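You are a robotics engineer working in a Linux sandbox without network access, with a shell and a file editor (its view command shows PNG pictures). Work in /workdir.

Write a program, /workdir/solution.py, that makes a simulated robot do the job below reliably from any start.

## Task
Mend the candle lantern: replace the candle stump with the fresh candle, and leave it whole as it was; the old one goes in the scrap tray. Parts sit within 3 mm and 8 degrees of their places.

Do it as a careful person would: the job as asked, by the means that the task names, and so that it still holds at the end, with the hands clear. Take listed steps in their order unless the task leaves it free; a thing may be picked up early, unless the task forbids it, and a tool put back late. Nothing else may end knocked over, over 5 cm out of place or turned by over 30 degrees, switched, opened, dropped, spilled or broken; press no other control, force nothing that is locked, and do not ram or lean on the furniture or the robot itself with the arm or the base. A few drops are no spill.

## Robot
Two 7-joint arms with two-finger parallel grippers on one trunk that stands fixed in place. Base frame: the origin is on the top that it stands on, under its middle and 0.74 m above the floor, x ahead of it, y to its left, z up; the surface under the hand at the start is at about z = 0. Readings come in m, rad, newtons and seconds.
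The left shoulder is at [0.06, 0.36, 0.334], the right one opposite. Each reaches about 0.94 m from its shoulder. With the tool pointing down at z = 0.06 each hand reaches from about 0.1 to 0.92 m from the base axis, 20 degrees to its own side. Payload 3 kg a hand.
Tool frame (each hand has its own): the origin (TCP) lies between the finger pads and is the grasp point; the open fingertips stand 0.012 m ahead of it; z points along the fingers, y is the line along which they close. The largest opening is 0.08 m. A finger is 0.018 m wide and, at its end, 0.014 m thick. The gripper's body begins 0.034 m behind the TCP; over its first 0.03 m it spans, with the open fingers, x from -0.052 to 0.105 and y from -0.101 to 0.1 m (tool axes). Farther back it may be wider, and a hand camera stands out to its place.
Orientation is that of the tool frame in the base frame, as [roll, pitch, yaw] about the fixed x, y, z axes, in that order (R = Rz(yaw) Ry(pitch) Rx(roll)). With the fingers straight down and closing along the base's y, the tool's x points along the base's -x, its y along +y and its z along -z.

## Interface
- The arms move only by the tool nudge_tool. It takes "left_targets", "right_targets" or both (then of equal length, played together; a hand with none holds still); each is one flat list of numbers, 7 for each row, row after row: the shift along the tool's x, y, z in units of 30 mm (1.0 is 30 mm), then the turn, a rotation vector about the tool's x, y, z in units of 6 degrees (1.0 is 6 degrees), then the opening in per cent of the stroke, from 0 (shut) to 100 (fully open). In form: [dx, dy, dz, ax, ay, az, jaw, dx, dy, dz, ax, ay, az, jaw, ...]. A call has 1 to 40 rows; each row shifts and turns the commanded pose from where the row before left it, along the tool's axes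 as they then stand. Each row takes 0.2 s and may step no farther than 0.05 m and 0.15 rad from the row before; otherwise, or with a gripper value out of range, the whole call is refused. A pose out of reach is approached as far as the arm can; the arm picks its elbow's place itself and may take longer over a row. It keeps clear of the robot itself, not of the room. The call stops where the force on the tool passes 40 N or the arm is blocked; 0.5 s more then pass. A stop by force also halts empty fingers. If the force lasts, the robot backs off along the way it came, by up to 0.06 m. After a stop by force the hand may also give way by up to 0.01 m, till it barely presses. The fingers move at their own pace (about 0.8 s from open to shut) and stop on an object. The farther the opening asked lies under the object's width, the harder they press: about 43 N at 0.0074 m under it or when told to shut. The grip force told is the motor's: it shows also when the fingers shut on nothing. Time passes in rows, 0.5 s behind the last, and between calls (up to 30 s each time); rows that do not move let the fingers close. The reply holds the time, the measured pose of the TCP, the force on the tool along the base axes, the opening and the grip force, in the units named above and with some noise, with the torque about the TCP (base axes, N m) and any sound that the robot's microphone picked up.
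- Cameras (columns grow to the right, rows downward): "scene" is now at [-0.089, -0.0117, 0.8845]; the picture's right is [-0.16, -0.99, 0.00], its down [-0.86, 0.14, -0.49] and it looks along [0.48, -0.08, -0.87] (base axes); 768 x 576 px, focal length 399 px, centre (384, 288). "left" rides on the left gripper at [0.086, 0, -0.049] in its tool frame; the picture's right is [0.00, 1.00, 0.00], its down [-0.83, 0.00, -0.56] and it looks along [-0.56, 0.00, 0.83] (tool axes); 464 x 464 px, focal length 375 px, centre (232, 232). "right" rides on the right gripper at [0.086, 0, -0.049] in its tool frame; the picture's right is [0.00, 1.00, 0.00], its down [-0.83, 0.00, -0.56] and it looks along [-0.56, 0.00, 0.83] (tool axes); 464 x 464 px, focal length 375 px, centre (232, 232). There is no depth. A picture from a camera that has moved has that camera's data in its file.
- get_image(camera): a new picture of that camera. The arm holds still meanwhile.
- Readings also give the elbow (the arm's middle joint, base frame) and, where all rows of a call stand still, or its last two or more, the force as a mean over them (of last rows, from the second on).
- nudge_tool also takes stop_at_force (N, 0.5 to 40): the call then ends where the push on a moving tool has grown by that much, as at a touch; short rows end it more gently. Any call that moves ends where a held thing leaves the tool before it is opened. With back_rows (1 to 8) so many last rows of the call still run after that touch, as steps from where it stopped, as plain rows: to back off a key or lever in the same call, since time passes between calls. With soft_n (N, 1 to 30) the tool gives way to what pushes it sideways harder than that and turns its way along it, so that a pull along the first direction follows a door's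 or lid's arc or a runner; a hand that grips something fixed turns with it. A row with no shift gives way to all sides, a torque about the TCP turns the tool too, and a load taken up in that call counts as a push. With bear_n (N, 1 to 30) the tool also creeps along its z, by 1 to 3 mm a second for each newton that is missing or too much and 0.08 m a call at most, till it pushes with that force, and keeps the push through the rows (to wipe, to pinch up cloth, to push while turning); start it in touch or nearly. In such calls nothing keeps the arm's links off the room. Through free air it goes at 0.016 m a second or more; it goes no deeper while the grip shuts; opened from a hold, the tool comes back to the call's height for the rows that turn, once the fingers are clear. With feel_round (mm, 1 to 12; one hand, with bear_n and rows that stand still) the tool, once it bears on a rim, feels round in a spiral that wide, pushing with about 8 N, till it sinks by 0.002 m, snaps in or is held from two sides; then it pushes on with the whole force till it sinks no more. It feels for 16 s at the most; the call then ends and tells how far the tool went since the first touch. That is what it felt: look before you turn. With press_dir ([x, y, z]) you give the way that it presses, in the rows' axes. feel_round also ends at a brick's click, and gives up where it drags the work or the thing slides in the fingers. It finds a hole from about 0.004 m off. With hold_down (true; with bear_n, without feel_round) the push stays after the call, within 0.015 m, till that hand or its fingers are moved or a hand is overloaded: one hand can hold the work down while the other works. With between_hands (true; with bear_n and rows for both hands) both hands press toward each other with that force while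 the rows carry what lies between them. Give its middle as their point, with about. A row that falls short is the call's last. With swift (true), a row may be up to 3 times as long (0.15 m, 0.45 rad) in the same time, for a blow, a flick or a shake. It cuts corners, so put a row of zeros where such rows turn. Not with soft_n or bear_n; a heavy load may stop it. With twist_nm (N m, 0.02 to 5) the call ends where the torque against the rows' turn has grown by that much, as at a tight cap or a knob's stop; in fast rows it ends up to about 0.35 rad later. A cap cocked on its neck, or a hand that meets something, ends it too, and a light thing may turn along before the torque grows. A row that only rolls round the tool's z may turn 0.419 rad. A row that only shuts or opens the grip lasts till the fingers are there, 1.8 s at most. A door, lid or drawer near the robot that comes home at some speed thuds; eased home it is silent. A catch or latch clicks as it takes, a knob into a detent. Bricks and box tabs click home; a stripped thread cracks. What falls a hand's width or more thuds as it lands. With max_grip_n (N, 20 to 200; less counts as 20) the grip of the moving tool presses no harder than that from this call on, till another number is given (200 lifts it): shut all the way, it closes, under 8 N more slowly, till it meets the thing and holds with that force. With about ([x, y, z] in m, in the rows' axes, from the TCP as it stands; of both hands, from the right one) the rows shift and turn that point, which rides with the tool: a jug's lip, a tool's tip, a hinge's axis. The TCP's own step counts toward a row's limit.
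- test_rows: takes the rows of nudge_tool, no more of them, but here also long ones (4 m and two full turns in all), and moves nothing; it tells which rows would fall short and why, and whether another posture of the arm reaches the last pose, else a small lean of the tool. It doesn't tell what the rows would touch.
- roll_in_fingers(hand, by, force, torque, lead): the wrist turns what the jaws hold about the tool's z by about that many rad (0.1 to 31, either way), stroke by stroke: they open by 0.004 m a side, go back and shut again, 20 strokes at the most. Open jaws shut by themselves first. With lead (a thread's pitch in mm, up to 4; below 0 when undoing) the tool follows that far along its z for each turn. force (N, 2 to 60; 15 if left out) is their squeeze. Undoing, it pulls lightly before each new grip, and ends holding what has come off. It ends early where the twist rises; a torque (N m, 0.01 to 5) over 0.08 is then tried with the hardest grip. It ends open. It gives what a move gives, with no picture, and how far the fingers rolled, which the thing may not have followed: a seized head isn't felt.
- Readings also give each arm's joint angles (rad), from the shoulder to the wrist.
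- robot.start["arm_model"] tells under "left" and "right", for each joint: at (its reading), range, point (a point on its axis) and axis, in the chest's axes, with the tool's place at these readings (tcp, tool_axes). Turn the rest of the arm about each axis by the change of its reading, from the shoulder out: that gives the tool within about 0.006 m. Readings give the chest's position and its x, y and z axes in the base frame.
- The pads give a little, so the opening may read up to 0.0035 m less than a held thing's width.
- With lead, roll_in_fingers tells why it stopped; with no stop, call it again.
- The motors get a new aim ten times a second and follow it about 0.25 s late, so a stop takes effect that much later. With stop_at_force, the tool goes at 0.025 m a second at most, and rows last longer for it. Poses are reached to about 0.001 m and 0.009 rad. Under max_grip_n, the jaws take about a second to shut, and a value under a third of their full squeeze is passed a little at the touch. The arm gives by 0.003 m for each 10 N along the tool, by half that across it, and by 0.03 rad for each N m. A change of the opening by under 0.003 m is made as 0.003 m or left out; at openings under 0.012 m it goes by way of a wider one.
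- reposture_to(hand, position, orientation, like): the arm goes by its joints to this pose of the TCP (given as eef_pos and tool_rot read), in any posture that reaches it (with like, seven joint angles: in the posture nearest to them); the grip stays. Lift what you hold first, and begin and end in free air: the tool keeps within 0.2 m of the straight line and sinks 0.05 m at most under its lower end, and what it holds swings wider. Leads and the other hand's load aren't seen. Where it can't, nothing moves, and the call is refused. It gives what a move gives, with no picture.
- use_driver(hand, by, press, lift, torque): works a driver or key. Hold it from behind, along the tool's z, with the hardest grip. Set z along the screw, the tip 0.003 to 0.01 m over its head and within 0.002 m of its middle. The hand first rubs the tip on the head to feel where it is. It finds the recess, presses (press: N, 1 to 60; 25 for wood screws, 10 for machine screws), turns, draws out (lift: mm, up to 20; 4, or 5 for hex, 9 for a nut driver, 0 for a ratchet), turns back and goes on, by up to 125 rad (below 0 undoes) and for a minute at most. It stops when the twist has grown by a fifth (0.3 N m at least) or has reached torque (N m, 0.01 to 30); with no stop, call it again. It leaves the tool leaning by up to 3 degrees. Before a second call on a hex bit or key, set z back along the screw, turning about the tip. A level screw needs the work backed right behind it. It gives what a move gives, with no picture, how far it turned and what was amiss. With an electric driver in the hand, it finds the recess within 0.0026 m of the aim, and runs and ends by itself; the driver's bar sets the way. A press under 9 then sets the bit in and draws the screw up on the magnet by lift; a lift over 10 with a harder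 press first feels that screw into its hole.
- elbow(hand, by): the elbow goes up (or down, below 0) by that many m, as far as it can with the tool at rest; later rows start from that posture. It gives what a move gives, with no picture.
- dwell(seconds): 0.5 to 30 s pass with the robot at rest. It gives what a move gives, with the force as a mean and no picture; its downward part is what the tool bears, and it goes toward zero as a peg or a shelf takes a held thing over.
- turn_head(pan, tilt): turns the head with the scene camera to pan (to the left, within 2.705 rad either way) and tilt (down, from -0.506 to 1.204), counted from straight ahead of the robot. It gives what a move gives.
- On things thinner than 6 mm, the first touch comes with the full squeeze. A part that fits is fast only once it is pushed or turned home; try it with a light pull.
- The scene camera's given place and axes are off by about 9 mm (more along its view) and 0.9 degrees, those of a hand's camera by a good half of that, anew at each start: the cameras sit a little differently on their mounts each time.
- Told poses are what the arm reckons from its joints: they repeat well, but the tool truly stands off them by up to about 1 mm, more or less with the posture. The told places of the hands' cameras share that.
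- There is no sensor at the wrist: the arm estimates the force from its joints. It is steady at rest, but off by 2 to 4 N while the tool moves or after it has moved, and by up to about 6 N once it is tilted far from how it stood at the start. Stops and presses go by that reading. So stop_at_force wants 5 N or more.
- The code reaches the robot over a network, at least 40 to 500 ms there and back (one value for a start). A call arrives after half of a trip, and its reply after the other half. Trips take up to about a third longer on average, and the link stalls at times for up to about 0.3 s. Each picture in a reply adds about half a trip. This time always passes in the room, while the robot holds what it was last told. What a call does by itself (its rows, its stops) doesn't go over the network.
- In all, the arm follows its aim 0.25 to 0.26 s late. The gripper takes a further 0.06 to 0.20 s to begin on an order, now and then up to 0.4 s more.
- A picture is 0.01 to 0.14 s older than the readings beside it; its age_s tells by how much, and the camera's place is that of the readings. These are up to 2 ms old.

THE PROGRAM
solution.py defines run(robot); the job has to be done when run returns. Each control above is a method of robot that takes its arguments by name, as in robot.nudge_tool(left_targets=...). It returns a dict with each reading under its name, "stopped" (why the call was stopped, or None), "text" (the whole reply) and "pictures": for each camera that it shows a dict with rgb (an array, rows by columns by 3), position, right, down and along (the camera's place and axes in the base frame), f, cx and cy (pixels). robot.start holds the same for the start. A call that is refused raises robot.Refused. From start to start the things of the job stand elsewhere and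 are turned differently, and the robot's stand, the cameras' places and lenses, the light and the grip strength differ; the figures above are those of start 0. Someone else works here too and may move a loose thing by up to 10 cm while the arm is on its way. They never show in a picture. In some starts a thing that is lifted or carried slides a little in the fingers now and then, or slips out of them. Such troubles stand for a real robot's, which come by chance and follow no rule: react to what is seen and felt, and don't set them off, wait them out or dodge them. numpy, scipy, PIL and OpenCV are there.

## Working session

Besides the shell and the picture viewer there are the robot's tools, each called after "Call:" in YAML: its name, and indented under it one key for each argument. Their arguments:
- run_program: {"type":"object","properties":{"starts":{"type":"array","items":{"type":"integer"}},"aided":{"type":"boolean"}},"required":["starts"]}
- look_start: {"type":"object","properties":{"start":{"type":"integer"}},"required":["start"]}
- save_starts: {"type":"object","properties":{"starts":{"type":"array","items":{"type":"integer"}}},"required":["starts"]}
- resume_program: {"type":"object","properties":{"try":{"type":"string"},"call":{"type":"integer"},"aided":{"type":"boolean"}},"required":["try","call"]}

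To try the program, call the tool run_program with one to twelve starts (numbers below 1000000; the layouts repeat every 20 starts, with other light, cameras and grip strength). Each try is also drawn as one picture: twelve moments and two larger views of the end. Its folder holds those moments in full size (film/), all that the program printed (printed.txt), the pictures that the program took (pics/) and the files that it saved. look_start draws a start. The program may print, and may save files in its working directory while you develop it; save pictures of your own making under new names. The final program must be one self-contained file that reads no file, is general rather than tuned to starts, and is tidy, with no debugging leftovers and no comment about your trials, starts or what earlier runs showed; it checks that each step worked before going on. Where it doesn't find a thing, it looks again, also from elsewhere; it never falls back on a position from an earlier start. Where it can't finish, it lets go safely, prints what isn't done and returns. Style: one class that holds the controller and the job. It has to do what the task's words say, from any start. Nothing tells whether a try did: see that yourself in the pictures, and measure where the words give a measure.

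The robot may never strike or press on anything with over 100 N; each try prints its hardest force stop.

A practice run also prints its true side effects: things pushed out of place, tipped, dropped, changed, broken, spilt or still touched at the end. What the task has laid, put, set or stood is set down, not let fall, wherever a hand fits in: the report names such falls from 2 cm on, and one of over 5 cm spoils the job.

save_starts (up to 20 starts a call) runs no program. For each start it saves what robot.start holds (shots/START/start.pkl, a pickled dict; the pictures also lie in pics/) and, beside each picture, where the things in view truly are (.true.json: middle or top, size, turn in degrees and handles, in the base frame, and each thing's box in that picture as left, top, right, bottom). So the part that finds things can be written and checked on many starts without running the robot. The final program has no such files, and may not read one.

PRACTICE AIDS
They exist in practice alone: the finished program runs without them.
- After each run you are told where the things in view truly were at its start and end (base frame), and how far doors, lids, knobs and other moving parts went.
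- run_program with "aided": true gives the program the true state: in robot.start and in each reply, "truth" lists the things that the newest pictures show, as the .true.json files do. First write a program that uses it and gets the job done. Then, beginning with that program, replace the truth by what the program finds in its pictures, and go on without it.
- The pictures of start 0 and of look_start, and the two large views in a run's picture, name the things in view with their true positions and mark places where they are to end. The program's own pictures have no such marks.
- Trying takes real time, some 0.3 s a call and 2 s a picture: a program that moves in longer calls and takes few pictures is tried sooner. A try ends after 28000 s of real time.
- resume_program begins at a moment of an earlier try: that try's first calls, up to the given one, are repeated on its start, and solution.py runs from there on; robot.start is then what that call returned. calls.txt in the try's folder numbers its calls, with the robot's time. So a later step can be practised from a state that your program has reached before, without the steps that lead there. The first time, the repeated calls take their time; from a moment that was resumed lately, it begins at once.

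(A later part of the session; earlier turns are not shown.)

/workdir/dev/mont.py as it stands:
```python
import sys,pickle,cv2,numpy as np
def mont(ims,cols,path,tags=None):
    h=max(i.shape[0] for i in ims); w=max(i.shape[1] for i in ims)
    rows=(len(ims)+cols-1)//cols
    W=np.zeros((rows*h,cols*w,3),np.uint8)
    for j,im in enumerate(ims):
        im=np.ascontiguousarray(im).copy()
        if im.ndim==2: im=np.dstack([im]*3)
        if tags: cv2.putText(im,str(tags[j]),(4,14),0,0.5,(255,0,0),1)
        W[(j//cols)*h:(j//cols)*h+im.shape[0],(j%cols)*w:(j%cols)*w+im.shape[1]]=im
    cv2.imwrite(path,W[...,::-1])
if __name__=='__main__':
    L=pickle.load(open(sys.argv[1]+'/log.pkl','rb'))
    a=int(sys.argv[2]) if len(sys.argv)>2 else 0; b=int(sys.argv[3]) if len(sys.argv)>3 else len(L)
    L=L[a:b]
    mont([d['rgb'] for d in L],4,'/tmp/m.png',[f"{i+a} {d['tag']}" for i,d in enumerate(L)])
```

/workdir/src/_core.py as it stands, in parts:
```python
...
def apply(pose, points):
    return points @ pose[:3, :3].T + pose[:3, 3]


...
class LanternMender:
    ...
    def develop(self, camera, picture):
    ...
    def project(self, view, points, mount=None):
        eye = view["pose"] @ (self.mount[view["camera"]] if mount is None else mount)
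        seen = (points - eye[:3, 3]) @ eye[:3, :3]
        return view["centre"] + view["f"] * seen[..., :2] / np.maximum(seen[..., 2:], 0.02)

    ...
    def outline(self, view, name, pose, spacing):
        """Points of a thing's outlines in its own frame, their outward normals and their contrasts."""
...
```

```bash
        self.unwind()

    def use(self, hand):
        """Make this the working hand, with the other one out of its way."""
        other, = set(SIDE) - {hand}
        if abs(self.pose(other)[1, 3]) < 0.6:
            self.swing(other, 0.47, 0.65, 0.42, 0.6)
        self.hand = hand

E
cat > src/d_job.py <<'E'
    # ---------------------------------------------------------------- finding things

    def overview(self, pan=0.0):
        """A picture of the table from the head, with both hands ahead and out of the way."""
        working = self.hand
        for hand in sorted(SIDE, key=lambda hand: SIDE[hand] * self.pose(hand)[1, 3]):
            self.swing(hand, 0.54, 0.21, 0.45)
        self.hand = working
        self.call("turn_head", pan=pan, tilt=1.1)
        return self.look("scene")

    def survey(self):
        """Find everything roughly, and the bare parts of the table."""
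        areas = {"leaflet": (upright(0.58, 0, 0, -np.pi / 2), 0.3), "foot": (upright(0.35, 0, 0), 0.5),
                 "tray": (upright(0.35, 0, 0, np.pi / 2), 0.55), "candle": (upright(0.35, 0, 0), 0.55)}
        for pan in (0.0, -0.4, 0.4):
            view = self.overview(pan)
            for name in [name for name in areas if name not in self.at]:
                pose, share = self.scan(view, name, *areas[name])
                if share > 0.35:
                    self.at[name] = pose
                    self.at.update({part: pose @ upright(0, 0, SEAT_HEIGHT[part]) for part in self.stack(name)[1:]})
            self.bare = self.bare if self.bare is not None else self.bare_places(view)
            if all(name in self.at for name in areas):
                return
        missing = [name for name in ("foot", "tray", "candle") if name not in self.at]
        if missing:
            raise RuntimeError("can't find the " + " or the ".join(missing))

    def bare_places(self, view):
        """Places that have nothing but the table's colour for 6 cm around."""
        points = grid(np.arange(0.04, 0.72, 0.01), np.arange(-0.6, 0.605, 0.01), [0]).reshape(68, -1, 3)
        colour = self.sample(view["tones"], self.project(view, points))[..., :2]
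        table = np.nanmedian(colour[8:40, 20:-20].reshape(-1, 2), 0)
        bare = (np.abs(colour - table) < 0.07).all(2).astype(np.uint8)
        bare = cv2.erode(bare, cv2.getStructuringElement(cv2.MORPH_ELLIPSE, (13, 13)), borderValue=0)
        return points[::2, ::2, :2][bare[::2, ::2] > 0]

    def viewpoint(self, name, z, back=0.0, aside=0.0):
        """The easiest pose of the hand from which it sees a thing."""
        xy = self.at[name][:2, 3]
        poses = [upright(*xy, z, yaw) @ upright(-back, aside, 0) for yaw in np.radians(np.arange(0, 360, 15))]
        return max(poses, key=lambda pose: self.ease(self.hand, pose[:2, 3], z, [yaw_of(pose)])[0]
                   + min(0, self.slack(self.hand, pose[:2, 3]))
                   - 0.002 * abs(wrap(yaw_of(pose) - yaw_of(self.pose()))))

    def anchor(self, name):
        """The thing by which a part is measured: the foot gives the place of the glass and stump in it."""
        return "foot" if self.on.get(name) == "foot" and name in ("chimney", "stump") else name

    def look_round(self, name):
        """Look for a thing from above, and from other sides if it isn't seen. Tells whether it was."""
        z = max(CRUISE, self.at[name][2, 3] + 0.15)
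        for back, aside in ((0.04, 0), (0.14, 0), (0.04, 0.13), (0.04, -0.13)):
            self.travel(self.viewpoint(name, z, back, aside))
            if not self.held:
                self.unwind()
            view = self.look()
            if self.on.get(name) == "foot" and not self.spot(view, "foot"):
                continue
            if self.anchor(name) != name or self.spot(view, name):
                return True
        return False

    def find(self, name):
        """Find a thing with a hand that reaches it, or else with the head."""
        hands = self.reachers(self.at[name][:2, 3])
        self.use(self.hand if self.hand in hands else hands[0])
        if self.hand not in self.calibrated:
            self.calibrate(name)
        if not self.look_round(name):
            self.spot(self.overview(), self.anchor(name), 0.4)
            raise RuntimeError(f"the {name} isn't where it was")

    def calibrate(self, name):
        """Work out how the working hand's camera sits on its mount, from several views of a thing."""
        names = [name]
        if self.on[name] == "foot":
            names = ["foot", "cap"] if self.on["cap"] == "foot" else ["foot"]
        loose = np.diag([0.01, 0.01, 0.01, 0, 0, 0.2])[[0, 1, 2, 5] if names[0] in SQUARE else [0, 1, 2]]
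        before = {part: pose.copy() for part, pose in self.at.items()}
        sightings = []

        def sight():
            view = self.look()
            for part in names:
                pose, _ = self.scan(view, part, self.at[part], 0.03 if sightings else 0.13)
                tones = self.unhidden(view, part)
                if not sightings:
                    self.believe(part, pose)
                pose, share = self.fit(view, tones, part, pose, loose)
                if share < 0.3:
                    self.spot(self.overview(), names[0], 0.4)
                    raise RuntimeError(f"the {part} isn't where it was")
                sightings.append((part, view, tones, pose))

        self.travel(self.viewpoint(names[0], CRUISE + 0.04, back=0.07))
        self.unwind()
        sight()
        xy = self.at[names[0]][:2, 3]
        z = max(self.top(part) for part in self.stack(name)) + 0.065
        yaws = self.polar(self.hand, *xy, 0)[1] + SIDE[self.hand] * np.linspace(TWIST[0] + 0.2, TWIST[1] - 0.2, 15)
        ease = self.ease(self.hand, xy, z, yaws)
        yaws = yaws[ease >= min(0.02, np.median(ease))]
        for yaw in yaws[[0, -1, len(yaws) // 2]]:
            self.travel(upright(*xy, z, yaw))
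            self.lift_to(z)
            sight()
        self.adjust_mount(names, sightings)
        if len(self.calibrated) == 1:
            offset = upright(*(self.at[names[0]] - before[names[0]])[:3, 3].clip(-0.035, 0.035))
            for other in set(self.at) - set(self.stack(name)):
                self.at[other] = offset @ self.at[other]
            self.bare = self.bare + offset[:2, 3]

    def adjust_mount(self, names, sightings):
        """Find the camera's offset, and the things' poses, that agree with all sightings."""
        spread = np.repeat([0.006, 0.009], 3)
        freedom = self.standing(names[0])

        def unpack(x):
            steps = x[6:].reshape(len(names), -1) @ freedom
            return motion(x[:6] * spread), {name: self.at[name] @ motion(step) for name, step in zip(names, steps)}

        def misfits(x):
            mount, poses = unpack(x)
            return np.concatenate([self.misfit(match, poses[name], mount) for name, match in matches] + [3 * x[:6]])

        matches = [(name, self.edges(view, tones, name, pose, 3)[0]) for name, view, tones, pose in sightings]
        x = least_squares(misfits, np.zeros(6 + len(names) * len(freedom))).x
        x = least_squares(misfits, x, loss="soft_l1", f_scale=0.5).x
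        mount, poses = unpack(x)
        self.worst = max(np.median(np.abs(self.misfit(match, poses[name], mount))) for name, match in matches)
        if self.worst > 1.5:
            raise RuntimeError(f"the views of the {names[0]} don't agree")
        self.mount[self.hand] = mount
        self.calibrated.add(self.hand)
        for name in names:
            self.believe(name, poses[name])

    def top(self, name):
        return apply(self.at[name], self.clouds[name])[:, 2].max()

    # ---------------------------------------------------------------- choosing places

    def tray_spot(self, hand):
        """The pose in the tray nearest its middle that the hand reaches well."""
        spots = [self.at["tray"] @ upright(x, 0, TRAY_FLOOR) for x in np.linspace(-0.035, 0.035, 15)]
        return max(spots, key=lambda pose: min(self.slack(hand, pose[:2, 3]), 0.04)
                   - 0.1 * np.linalg.norm((pose - self.at["tray"])[:2, 3]))

    def free_spot(self, name, hands):
        """A bare place that these hands reach, near the thing but clear of the work still to come."""
        places = self.bare
        foot = self.at["foot"][:2, 3]
        score = -0.3 * np.linalg.norm(places - self.at[name][:2, 3], axis=1)
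        for hand in hands:
            score += 10 * np.minimum(self.slack(hand, places) - 0.04, 0)
        things = [(other, pose) for other, pose in self.at.items() if other != name]
        for other, pose in things + [("mast", upright(0, 0, 0, np.pi / 2))]:
            apart = np.linalg.norm(places[:, None] - apply(pose, self.clouds[other])[:, :2], axis=2).min(1)
            wanted = 0.2 if "chimney" in (name, other) and other in ("foot", "candle", "chimney") else 0.13
            score += 10 * np.minimum(apart - 0.1, 0) + 2 * np.minimum(apart - wanted, 0)
        if name not in SQUARE:
            for end in (self.at["candle"], self.tray_spot("left")):
                way = np.linspace(foot, end[:2, 3], 12)
                apart = np.linalg.norm(places[:, None] - way, axis=2).min(1)
                score += np.minimum(apart - (0.2 if name == "chimney" else 0.1), 0)
        return upright(*places[score.argmax()], 0, yaw_of(self.at[name]))

    def seat(self, name):
        """Where a part belongs in the lantern."""
        seat = self.at["foot"] @ upright(0, 0, SEAT_HEIGHT[name], 0 if name in SQUARE else -(self.spin or 0))
        if name == "cap":
            seat[:2, 3] = apply(self.at["chimney"], np.array([0, 0, 0.175]))[:2]
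        return seat

    def destination(self, name, goal, hand):
        """What this hand can bring a part to, and its pose there: the goal, or a place to hand it over."""
        if goal == "table":
            return goal, self.free_spot(name, [hand])
        pose = self.tray_spot(hand) if goal == "tray" else self.seat(name)
        if hand in self.reachers(pose[:2, 3]):
            return goal, pose
        return "table", self.free_spot(name, SIDE)

    def spins(self, name, onto, pose, hand, turn):
        """Rate the spins that a part may be given at a pose, for a hand that is turned by `turn` against it."""
        count = 4 if name in SQUARE and onto == "foot" else 24
        spins = np.arange(count) * 2 * np.pi / count
        leave_out = [name] + (self.stack("foot") if onto == "foot" else [])
        ease = self.ease(hand, pose[:2, 3], pose[2, 3] + GRIP_HEIGHT[name], yaw_of(pose) + spins + turn, leave_out)
        if name not in SQUARE:
            ease[0] += 0.01
        return spins[ease.argmax()], ease.max()

    def plan(self, name, goal):
        """The hand, and its turn against the part, that suit both taking the part and setting it down."""
        pose, options = self.at[name], []
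        turns = np.radians(np.arange(0, 360, 90 if name in SQUARE else 15))
        for hand in self.reachers(pose[:2, 3]):
            onto, target = self.destination(name, goal, hand)
            taking = self.ease(hand, pose[:2, 3], pose[2, 3] + GRIP_HEIGHT[name], yaw_of(pose) + turns,
                               self.stack(name))
            for turn, ease in zip(turns, taking):
                setting = self.spins(name, onto, target, hand, turn)[1]
                merit = min(ease, setting) + 0.3 * (ease + setting) + 0.1 * (onto == goal) + 0.04 * (hand == self.hand)
                options.append((ease > 0, merit, hand, turn))
        has_room, _, hand, turn = max(options)
        if not has_room:
            raise RuntimeError(f"there is no room for a hand at the {name}")
        return hand, turn

    # ---------------------------------------------------------------- handling

    def recheck(self, view, name):
        """Measure a thing again, and raise if it has gone or moved far."""
        before = self.at[name]
        if not self.spot(view, name):
            raise RuntimeError(f"lost sight of the {name}")
        shift = np.linalg.norm((self.at[name] - before)[:2, 3])
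        if shift > 0.012:
            raise RuntimeError(f"the {name} has moved by {shift:.3f} m")

    def pick(self, name, turn):
        def grip(above=0.0):
            return self.at[name] @ upright(0, 0, GRIP_HEIGHT[name] + above, turn)

        hover = self.top(name) + 0.05 - grip()[2, 3]
        self.travel(grip(hover))
        self.move(grip(hover))
        self.recheck(self.look(), self.anchor(name))
        self.move(grip(hover - 0.025), within=0.001)
        self.move(grip(), within=0.0015, stop_at_force=10)
        self.recheck(self.look(), self.anchor(name))
        self.move(grip(), within=0.0008)
        self.set_jaw(0)
        if abs(self.gap() - GRIP_WIDTH[name]) > 0.006:
            raise RuntimeError(f"the fingers closed to {self.gap():.4f} m, not on the {name}")
        self.grasp = np.linalg.inv(self.pose()) @ self.at[name]
        self.grasp[1, 3] = 0
        if name in SQUARE:
            self.grasp = self.grasp @ upright(0, 0, 0, -wrap(yaw_of(self.grasp), np.pi / 2))
        self.held, self.on[name] = name, "hand"
        self.lift_to(self.pose()[2, 3] + 0.02, step=0.008)

    def lose(self):
        """The held thing has left the fingers."""
        name, self.held = self.held, None
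        pose = self.at[name]
        self.on[name] = "table"
        self.at[name] = upright(*pose[:2, 3], 0, yaw_of(pose))
        if np.linalg.norm((pose - self.at["foot"])[:2, 3]) < 0.02:
            self.on[name] = "foot"
            self.at[name][:3, 3] = self.seat(name)[:3, 3]
        raise RuntimeError(f"the {name} slipped out of the fingers")

    def touch_down(self, goal):
        """Lower the held thing till it bears. Gives how far above the goal that was, or None without a touch."""
        for _ in range(2):
            if not self.follow([upright(0, 0, -0.007) @ goal], step=0.0015, stop_at_force=6):
                return None
            above = self.pose()[2, 3] - goal[2, 3]
            if above < 0.0022:
                break
        return above

    def place(self, goal):
        name = self.held
        onto, target = self.destination(name, goal, self.hand)
        spin, ease = self.spins(name, onto, target, self.hand, -yaw_of(self.grasp))
        if ease <= 0:
            onto, target = self.destination(name, "table", self.hand)
            spin, _ = self.spins(name, onto, target, self.hand, -yaw_of(self.grasp))

        def hand_pose(above=0.0, aside=(0, 0)):
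            pose = target if onto == "table" else self.destination(name, onto, self.hand)[1]
            return upright(*aside, above) @ pose @ upright(0, 0, 0, spin) @ np.linalg.inv(self.grasp)

        def recheck():
            view = self.look()
            self.spot_held(view)
            if onto != "table":
                self.recheck(view, onto)

        self.travel(hand_pose(0.06 if onto == "tray" or name == "candle" else 0.03))
        recheck()
        for aside in ((0, 0), (0, 0), (0.002, 0), (-0.002, 0), (0, 0.002), (0, -0.002)):
            self.move(upright(0, 0, self.pose()[2, 3] - hand_pose()[2, 3]) @ hand_pose(), within=0.002)
            self.move(hand_pose(0.016), step=0.012, within=0.001)
            recheck()
            self.move(hand_pose(0.014, aside), within=0.0006)
            above = self.touch_down(hand_pose(0, aside))
            if above is not None and above < (0.0022 if onto == "foot" else 0.008):
                self.release(onto, hand_pose()[2, 3] - self.grasp[2, 3] * -1)
                return
            self.lift_to(hand_pose(0.02)[2, 3])
        raise RuntimeError(f"the {name} doesn't settle on the {onto}")

    def release(self, onto, z):
        name, self.held = self.held, None
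        self.on[name] = onto
        z = SEAT_HEIGHT[name] if onto == "foot" else TRAY_FLOOR if onto == "tray" else 0
        self.at[name] = upright(*self.at[name][:2, 3], z, yaw_of(self.at[name]))
        self.set_jaw(GRIP_WIDTH[name] + 0.016)
        self.lift_to(self.top(name) + 0.02, step=0.015)
        self.jaw = 100.0
        self.lift_to(self.top(name) + 0.07)

    def is_set(self, name, goal):
        """Look whether a part that was just let go stands where it should."""
        if self.on[name] != goal:
            return False
        view = self.look()
        if goal == "foot":
            self.recheck(view, "foot")
        self.recheck(view, name)
        if goal == "foot":
            miss = between(self.seat(name), self.at[name])
            return np.hypot(*miss[:2]) < 0.003 and (name not in SQUARE or abs(wrap(miss[5], np.pi / 2)) < 0.1)
        return True

    def back_off(self):
        """Go straight up to where the hand, and what it holds, is clear."""
        if not self.held:
            self.set_jaw(0.08)
        pose = self.pose()
        z = min(self.headroom([(*pose[:2, 3], yaw_of(pose))]) + 0.02, CRUISE)
        if z > pose[2, 3]:
            self.follow([upright(0, 0, z - pose[2, 3]) @ pose], step=0.015)

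    def transfer(self, name, goal):
        """Bring a part to the table, the tray or the foot."""
        for attempt in range(8):
            try:
                if attempt:
                    self.back_off()
                if not self.held:
                    self.find(name)
                    hand, turn = self.plan(name, goal)
                    if hand != self.hand:
                        self.use(hand)
                        self.find(name)
                        _, turn = self.plan(name, goal)
                    self.pick(name, turn)
                elif goal != "table" and not self.look_round(goal):
                    self.place("table")
                    self.spot(self.overview(), goal, 0.4)
                    continue
                self.place(goal)
                if self.is_set(name, goal):
                    return
            except RuntimeError as trouble:
                print(f"{name} to {goal}: {trouble}")
        raise RuntimeError(f"couldn't bring the {name} to the {goal}")

    # ---------------------------------------------------------------- the job

    def mend(self):
        steps = [("cap", "table"), ("chimney", "table"), ("stump", "tray"),
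                 ("candle", "foot"), ("chimney", "foot"), ("cap", "foot")]
        try:
            self.survey()
            self.hand = max(SIDE, key=lambda hand: sum(
                weight * np.clip(self.slack(hand, pose[:2, 3]), 0, 0.04) for weight, pose in
                ((3, self.at["foot"]), (1, self.at["candle"]), (1, self.tray_spot(hand)))))
            while steps:
                self.transfer(*steps[0])
                steps.pop(0)
            print("The lantern is whole again with the fresh candle; the stump is in the scrap tray.")
        except RuntimeError as trouble:
            print(f"Stopped: {trouble}. Not done: " + ", ".join(f"{name} to {goal}" for name, goal in steps))
        self.withdraw()

    def withdraw(self):
        """Set down whatever is still held, and take the hand clear."""
        try:
            self.back_off()
            if self.held:
                self.place("table")
            self.lift_to(max(self.pose()[2, 3], CRUISE + 0.08))
        except RuntimeError as trouble:
            print(f"While withdrawing: {trouble}")


E
cat > src/e_run.py <<'E'
def run(robot):
    LanternMender(robot).mend()
E
cat > src/dev.py <<'E'
import pickle, time, traceback
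np.set_printoptions(precision=1, suppress=True, linewidth=200)
NM = {'foot': 'lantern foot', 'candle': 'fresh candle', 'tray': 'scrap tray', 'leaflet': 'leaflet', 'cap': 'smoke cap', 'chimney': 'glass chimney', 'stump': 'candle stump'}
HH = {'foot': .0125, 'candle': .032, 'leaflet': .133, 'cap': .026, 'chimney': .0875, 'stump': .029, 'tray': .004}
class Dev(LanternMender):
    def __init__(s, robot):
        s.log = []; s.truth = {}; s.n = 0; s.t0 = time.time()
        super().__init__(robot)
    def call(s, control, **a):
        r = super().call(control, **a); s.n += 1
        if r.get('stopped'): print(f'   [{s.n}] t={s.reading["time"]} STOP', r['stopped'][:200], 'z', s.pose()[2, 3].round(4), 'gap', s.gap())
        if control == 'get_image':
            s.truth = {k: t for t in r.get('truth') or [] for k, n in NM.items() if t['name'] == n}
            cam = a['camera']; p = {k: v for k, v in r['pictures'][cam].items() if k != 'rgb'}
            import sys
            f = sys._getframe(); st = []
            while f: st.append(f.f_code.co_name); f = f.f_back
            s.log.append(dict(n=s.n, cam=cam, pic=p, truth=s.truth, at=dict(s.at), on=dict(s.on), held=s.held, grasp=s.grasp.copy(), mount=dict(s.mount), hand=s.hand,
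                              reading={k: v for k, v in s.reading.items() if k not in ('pictures', 'truth', 'arm_model')}, where=[w for w in st[2:7] if w not in ('transfer', 'mend', 'run')][:2]))
        return r
    def err(s, name):
        t = s.truth.get(name)
        if not t: return ''
        c = apply(s.at[name], np.array([0, 0, HH[name]]))
        tilt = np.degrees(np.arccos(min(1, s.at[name][2, 2])))
        return f"err {(c - t.get('centre', t.get('top'))) * 1000} yaw {np.degrees(wrap(yaw_of(s.at[name]) - np.radians(t['yaw']), np.pi / 2)):.1f} tilt {tilt:.1f}/{t.get('tilt')}"
    def fit(s, *a):
        r = super().fit(*a); s.shares = getattr(s, 'shares', []) + [round(float(r[1]), 2)]; return r
    def spot(s, view, name, *a):
        s.shares = []; ok = super().spot(view, name, *a)
        print(f'   [{s.n}] {s.log[-1]["where"]} spot {name} {ok} {s.shares}', s.err(name), f'z={s.pose()[2,3]:.3f}'); return ok
    def spot_held(s, view):
        s.shares = []; g = s.grasp; r = super().spot_held(view)
        print(f'   [{s.n}] held {s.held} {s.shares} d={(s.grasp - g)[:3, 3] * 1000}', s.err(s.held), 'gap', s.gap()); return r
    def adjust_mount(s, names, sg):
        try: super().adjust_mount(names, sg)
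        finally: print('   mount', s.hand, between(np.eye(4), s.mount[s.hand]) * 1000, 'worst', getattr(s, 'worst', None), [s.err(n) for n in names])
    def survey(s):
        super().survey(); print('   survey', {n: (s.at[n][:2, 3] * 1000, s.err(n)) for n in ('foot', 'candle', 'tray', 'leaflet') if n in s.at}, len(s.bare))
    def transfer(s, name, goal):
        print(f'== {name} -> {goal} call {s.n} t={s.reading["time"]} real {time.time() - s.t0:.0f}'); super().transfer(name, goal)
    def pick(s, name, turn):
        super().pick(name, turn); print(f'   [{s.n}] picked', name, s.hand, 'gap', s.gap(), s.grasp[:3, 3] * 1000, 'q', np.array(s.reading[s.hand + '_joint angles']))
    def touch_down(s, goal):
        r = super().touch_down(goal); print(f'   [{s.n}] touch', None if r is None else round(r * 1000, 1), 'at', goal[:3, 3] * 1000, 'xy off', (s.pose() - goal)[:2, 3] * 1000); return r
def run(robot):
    d = Dev(robot)
    try: d.mend()
    except Exception: print(traceback.format_exc())
    finally:
        print('END calls', d.n, 'pics', len(d.log), 't', d.reading['time'], 'real', round(time.time() - d.t0))
        pickle.dump(d.log, open('log.pkl', 'wb'))
E
cat > mk.sh <<'E'
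#!/bin/sh
cd /workdir
cat src/a_head.py src/b_vision.py src/c_motion.py src/d_job.py > src/_core.py
if [ "$1" = final ]; then cat src/_core.py src/e_run.py > solution.py; else cat src/_core.py src/dev.py > solution.py; fi
python3 -c "import ast;ast.parse(open('solution.py').read())"; wc -l solution.py
E
chmod +x mk.sh; ./mk.sh
```

```text
926 solution.py
```

Call:
run_program:
  starts: [0]
  aided: true

```text
start 0: the program ran to its end; ended at 110 s after 71 calls; force stops 0; side effects: lantern crown is still touched; picture: runs/005_start0/film.png
truly, at the start (base frame, m): lantern foot middle [0.251, 0.001, 0.013], turned -43.0 degrees; fresh candle middle [0.362, 0.239, 0.032], turned 156.0 degrees; glass chimney middle [0.251, 0.001, 0.104], turned -43.0 degrees; smoke cap middle [0.251, 0.001, 0.209], turned -43.0 degrees; candle stump middle [0.251, 0.001, 0.045], turned -43.0 degrees; scrap tray top [0.31, -0.36, 0.004], turned -90.0 degrees; leaflet middle [0.604, 0.012, 0.133], turned -72.0 degrees
truly, at the end (base frame, m): smoke cap middle [0.114, -0.197, 0.354], turned -37.0 degrees; scrap tray top [0.31, -0.36, 0.004], turned -90.0 degrees; scrap tray middle [0.31, -0.36, 0.013], turned -90.0 degrees
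   survey {'foot': (array([262.7,   4.1]), 'err [11.7  3.1 -0.5] yaw 43.0 tilt 0.0/0'), 'candle': (array([366.7, 246.9]), 'err [ 4.7  7.9 -0. ] yaw 0.5 tilt 0.0/0'), 'tray': (array([ 314.1, -358. ]), 'err [ 4.1  2.  -0. ] yaw 0.8 tilt 0.0/None'), 'leaflet': (array([608. ,  15.9]), 'err [ 4.   3.9 -0. ] yaw -1.2 tilt 0.0/0')} 637
== cap -> table call 6 t=6.6 real 10
   mount left [ 4.2 -6.3 -9.8 -6.9  3.9  7. ] worst 0.5295853227064524 ['err [ 0.5  0.3 -0.5] yaw 43.0 tilt 0.0/0', 'err [-0.2  0.4  0. ] yaw 43.0 tilt 0.0/0']
   [21] ['look_round', 'find'] spot foot True [0.68] err [ 0.3  0.2 -0.5] yaw 43.0 tilt 0.0/0 z=0.333
   [21] ['look_round', 'find'] spot cap True [0.84] err [-0.4 -0.2  0. ] yaw 43.0 tilt 0.0/0 z=0.333
   [24] ['pick', 'pick'] spot cap True [0.9] err [-0.2  0.2  0. ] yaw 43.0 tilt 0.0/0 z=0.286
   [27] ['pick', 'pick'] spot cap True [0.68] err [-1. -1.  0.] yaw 43.0 tilt 0.0/0 z=0.231
   [30] picked cap left gap 0.0148 [  0.1   0.  -48.3] q [ 0.9 -0.3  0.2  2.6  0.1  0.8 -1.1]
   [35] held cap [0.45, 0.88, 0.88, 0.86, 0.88] d=[-12.3  -0.    1.9] err [0.5 1.9 1.3] yaw 39.0 tilt 10.7/13 gap 0.0148
cap to table: the left hand fell 0.011 m short
cap to table: the left hand fell 0.011 m short
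cap to table: the left hand fell 0.011 m short
cap to table: the left hand fell 0.011 m short
cap to table: the left hand fell 0.011 m short
cap to table: the left hand fell 0.011 m short
cap to table: the left hand fell 0.011 m short
cap to table: the left hand fell 0.011 m short
Stopped: couldn't bring the cap to the table. Not done: cap to table, chimney to table, stump to tray, candle to foot, chimney to foot, cap to foot
While withdrawing: the left hand fell 0.011 m short
END calls 71 pics 9 t 110.0 real 44
```

```bash
cd /workdir; cat > dev/lg.py <<'E'
import sys,glob,pickle,cv2,numpy as np,os
sys.path.insert(0,'/workdir/dev')
from mont import mont
exec(open('/workdir/src/_core.py').read())
np.set_printoptions(precision=2, suppress=True, linewidth=200)
NM = {'foot': 'lantern foot', 'candle': 'fresh candle', 'tray': 'scrap tray', 'leaflet': 'leaflet', 'cap': 'smoke cap', 'chimney': 'glass chimney', 'stump': 'candle stump'}
HH = {'foot': .0125, 'candle': .032, 'leaflet': .133, 'cap': .026, 'chimney': .0875, 'stump': .029, 'tray': .004}
def rdir(r): return r if os.path.isdir(str(r)) else glob.glob(f'/workdir/runs/{int(r):03d}_*')[0]
def load(r):
    d=rdir(r); L=pickle.load(open(d+'/log.pkl','rb'))
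    fs=[f for f in sorted(glob.glob(d+'/pics/*.png')) if not os.path.basename(f).startswith('000')]
    for e,f in zip(L,fs): e['file']=f; e['run']=os.path.basename(d)
    return L
def rgb(e): return cv2.imread(e['file'])[...,::-1].copy()
class R: pass
_m=None
def restore(e):
    global _m
    if _m is None:
        r=R(); r.start=e['reading']; _m=LanternMender(r)
    m=_m; m.reading=e['reading']; m.at=dict(e['at']); m.on=dict(e['on']); m.held=e['held']; m.grasp=e['grasp'].copy(); m.mount=dict(e['mount']); m.hand=e['hand']
    p=dict(e['pic']); p['rgb']=rgb(e)
    return m,m.develop(e['cam'],p)
def draw(im,m,v,name,pose,col=(255,0,0)):
    pts,n,c=m.outline(v,name,pose,4)
    for u in m.project(v,apply(pose,pts)):
        if (u>=0).all() and u[0]<im.shape[1]-1 and u[1]<im.shape[0]-1: im[int(u[1]+.5),int(u[0]+.5)]=col
if __name__=='__main__':
    L=load(sys.argv[1]); a=int(sys.argv[2]) if len(sys.argv)>2 else 0; b=int(sys.argv[3]) if len(sys.argv)>3 else 9999
    L=[e for e in L if a<=e['n']<=b and (e['cam']!='scene' or a==b)]
    k=0.75 if len(L)>8 else 1
    mont([cv2.resize(rgb(e),None,fx=k,fy=k,interpolation=cv2.INTER_AREA) for e in L],min(len(L),5 if k<1 else 4),'/tmp/m.png',[f"{e['n']} {e['where'][0]}" for e in L])
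E
python3 dev/lg.py 5; sed -n 28,45p runs/005_start0/calls.txt | cut -c1-260; python3 - <<'E'
import pickle
L=pickle.load(open('/workdir/runs/005_start0/log.pkl','rb'))
e=L[-1]; print(e['truth'], e['reading'])
E
```

```text
28 60.3 s nudge_tool
29 62.0 s nudge_tool
30 63.5 s nudge_tool
31 67.3 s nudge_tool
32 68.4 s nudge_tool
33 69.5 s nudge_tool
34 70.5 s nudge_tool
35 70.9 s get_image
36 72.5 s nudge_tool
37 73.6 s nudge_tool
38 74.7 s nudge_tool
39 75.7 s nudge_tool
40 76.8 s nudge_tool
41 77.9 s nudge_tool
42 78.9 s nudge_tool
43 80.0 s nudge_tool
44 81.1 s nudge_tool
45 82.2 s nudge_tool
{'foot': {'name': 'lantern foot', 'centre': [0.251, 0.001, 0.013], 'size': [0.124, 0.124, 0.025], 'yaw': -43.0, 'tilt': 0, 'foot_top_z': [0.0, 0.025]}, 'candle': {'name': 'fresh candle', 'centre': [0.362, 0.239, 0.032], 'size': [0.058, 0.058, 0.064], 'yaw': 156.0, 'tilt': 0, 'foot_top_z': [0.0, 0.064]}, 'chimney': {'name': 'glass chimney', 'centre': [0.251, 0.001, 0.104], 'size': [0.104, 0.104, 0.175], 'yaw': -43.0, 'tilt': 0, 'foot_top_z': [0.016, 0.191]}, 'cap': {'name': 'smoke cap', 'centre': [0.116, -0.196, 0.355], 'size': [0.058, 0.058, 0.052], 'yaw': -39.0, 'tilt': 13, 'foot_top_z': [0.322, 0.388]}, 'stump': {'name': 'candle stump', 'centre': [0.251, 0.001, 0.045], 'size': [0.058, 0.058, 0.058], 'yaw': -43.0, 'tilt': 0, 'foot_top_z': [0.016, 0.074]}, 'tray': {'name': 'scrap tray', 'centre': [0.31, -0.36, 0.013], 'size': [0.2, 0.13, 0.026], 'yaw': -90.0, 'tilt': 0, 'foot_top_z': [0.0, 0.026]}} {'stopped': None, 'text': "time: 70.5\nleft_eef_pos: [0.1127, -0.2007, 0.3771]\nleft_tool_rot: [3.138, -0.005, 1.058]\nleft_ft_force: [5.4, 7.6, 3.6]\nleft_ft_torque: [0.28, 0.0, 0.22]\nleft_finger_gap: 0.0148\nleft_grip_force: 43.8\nleft_joint angles: [1.093, 0.019, 0.389, 1.929, -0.014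, 1.197, -0.597]\nleft_elbow: [0.0701, 0.272, 0.6492]\nleft hand out of reach, approached as far as the arm can: row 1 (row 1: the arm would meet the other arm; short by 0.005 m and 0.017 rad)\nright_eef_pos: [0.4703, -0.6503, 0.421]\nright_tool_rot: [3.136, 0.0, 2.543]\nright_ft_force: [0.6, 2.3, 2.1]\nright_ft_torque: [-0.25, 0.27, 0.16]\nright_finger_gap: 0.08\nright_grip_force: 0.1\nright_joint angles: [-0.237, -0.197, -0.351, 2.047, -0.065, 1.281, 0.037]\nright_elbow: [0.0668, -0.3913, 0.659]\nleft joints allow a turn about the tool's z of: [0.0, -0.175]\nthe right upper arm leant on something, up to 9 N\nchest position: [0.0, 0.0001, 0.3339]\nchest axes: [[1.0, 0.0, 0.0], [0.0, 1.0, 0.0], [0.0, 0.0, 1.0]]\nhead pan, tilt: [-0.002, 1.098]", 'time': 70.5, 'left_eef_pos': [0.1127, -0.2007, 0.3771], 'left_tool_rot': [3.138, -0.005, 1.058], 'left_ft_force': [5.4, 7.6, 3.6], 'left_ft_torque': [0.28, 0.0, 0.22], 'left_finger_gap': 0.0148, 'left_grip_force': 43.8, 'left_joint angles': [1.093, 0.019, 0.389, 1.929, -0.014, 1.197, -0.597], 'left_elbow': [0.0701, 0.272, 0.6492], 'left hand out of reach, approached as far as the arm can': 'row 1 (row 1: the arm would meet the other arm; short by 0.005 m and 0.017 rad)', 'right_eef_pos': [0.4703, -0.6503, 0.421], 'right_tool_rot': [3.136, 0.0, 2.543], 'right_ft_force': [0.6, 2.3, 2.1], 'right_ft_torque': [-0.25, 0.27, 0.16], 'right_finger_gap': 0.08, 'right_grip_force': 0.1, 'right_joint angles': [-0.237, -0.197, -0.351, 2.047, -0.065, 1.281, 0.037], 'right_elbow': [0.0668, -0.3913, 0.659], "left joints allow a turn about the tool's z of": [0.0, -0.175], 'the right upper arm leant on something, up to 9 N': '', 'chest position': [0.0, 0.0001, 0.3339], 'chest axes': [[1.0, 0.0, 0.0], [0.0, 1.0, 0.0], [0.0, 0.0, 1.0]], 'head pan, tilt':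 [-0.002, 1.098]}
```

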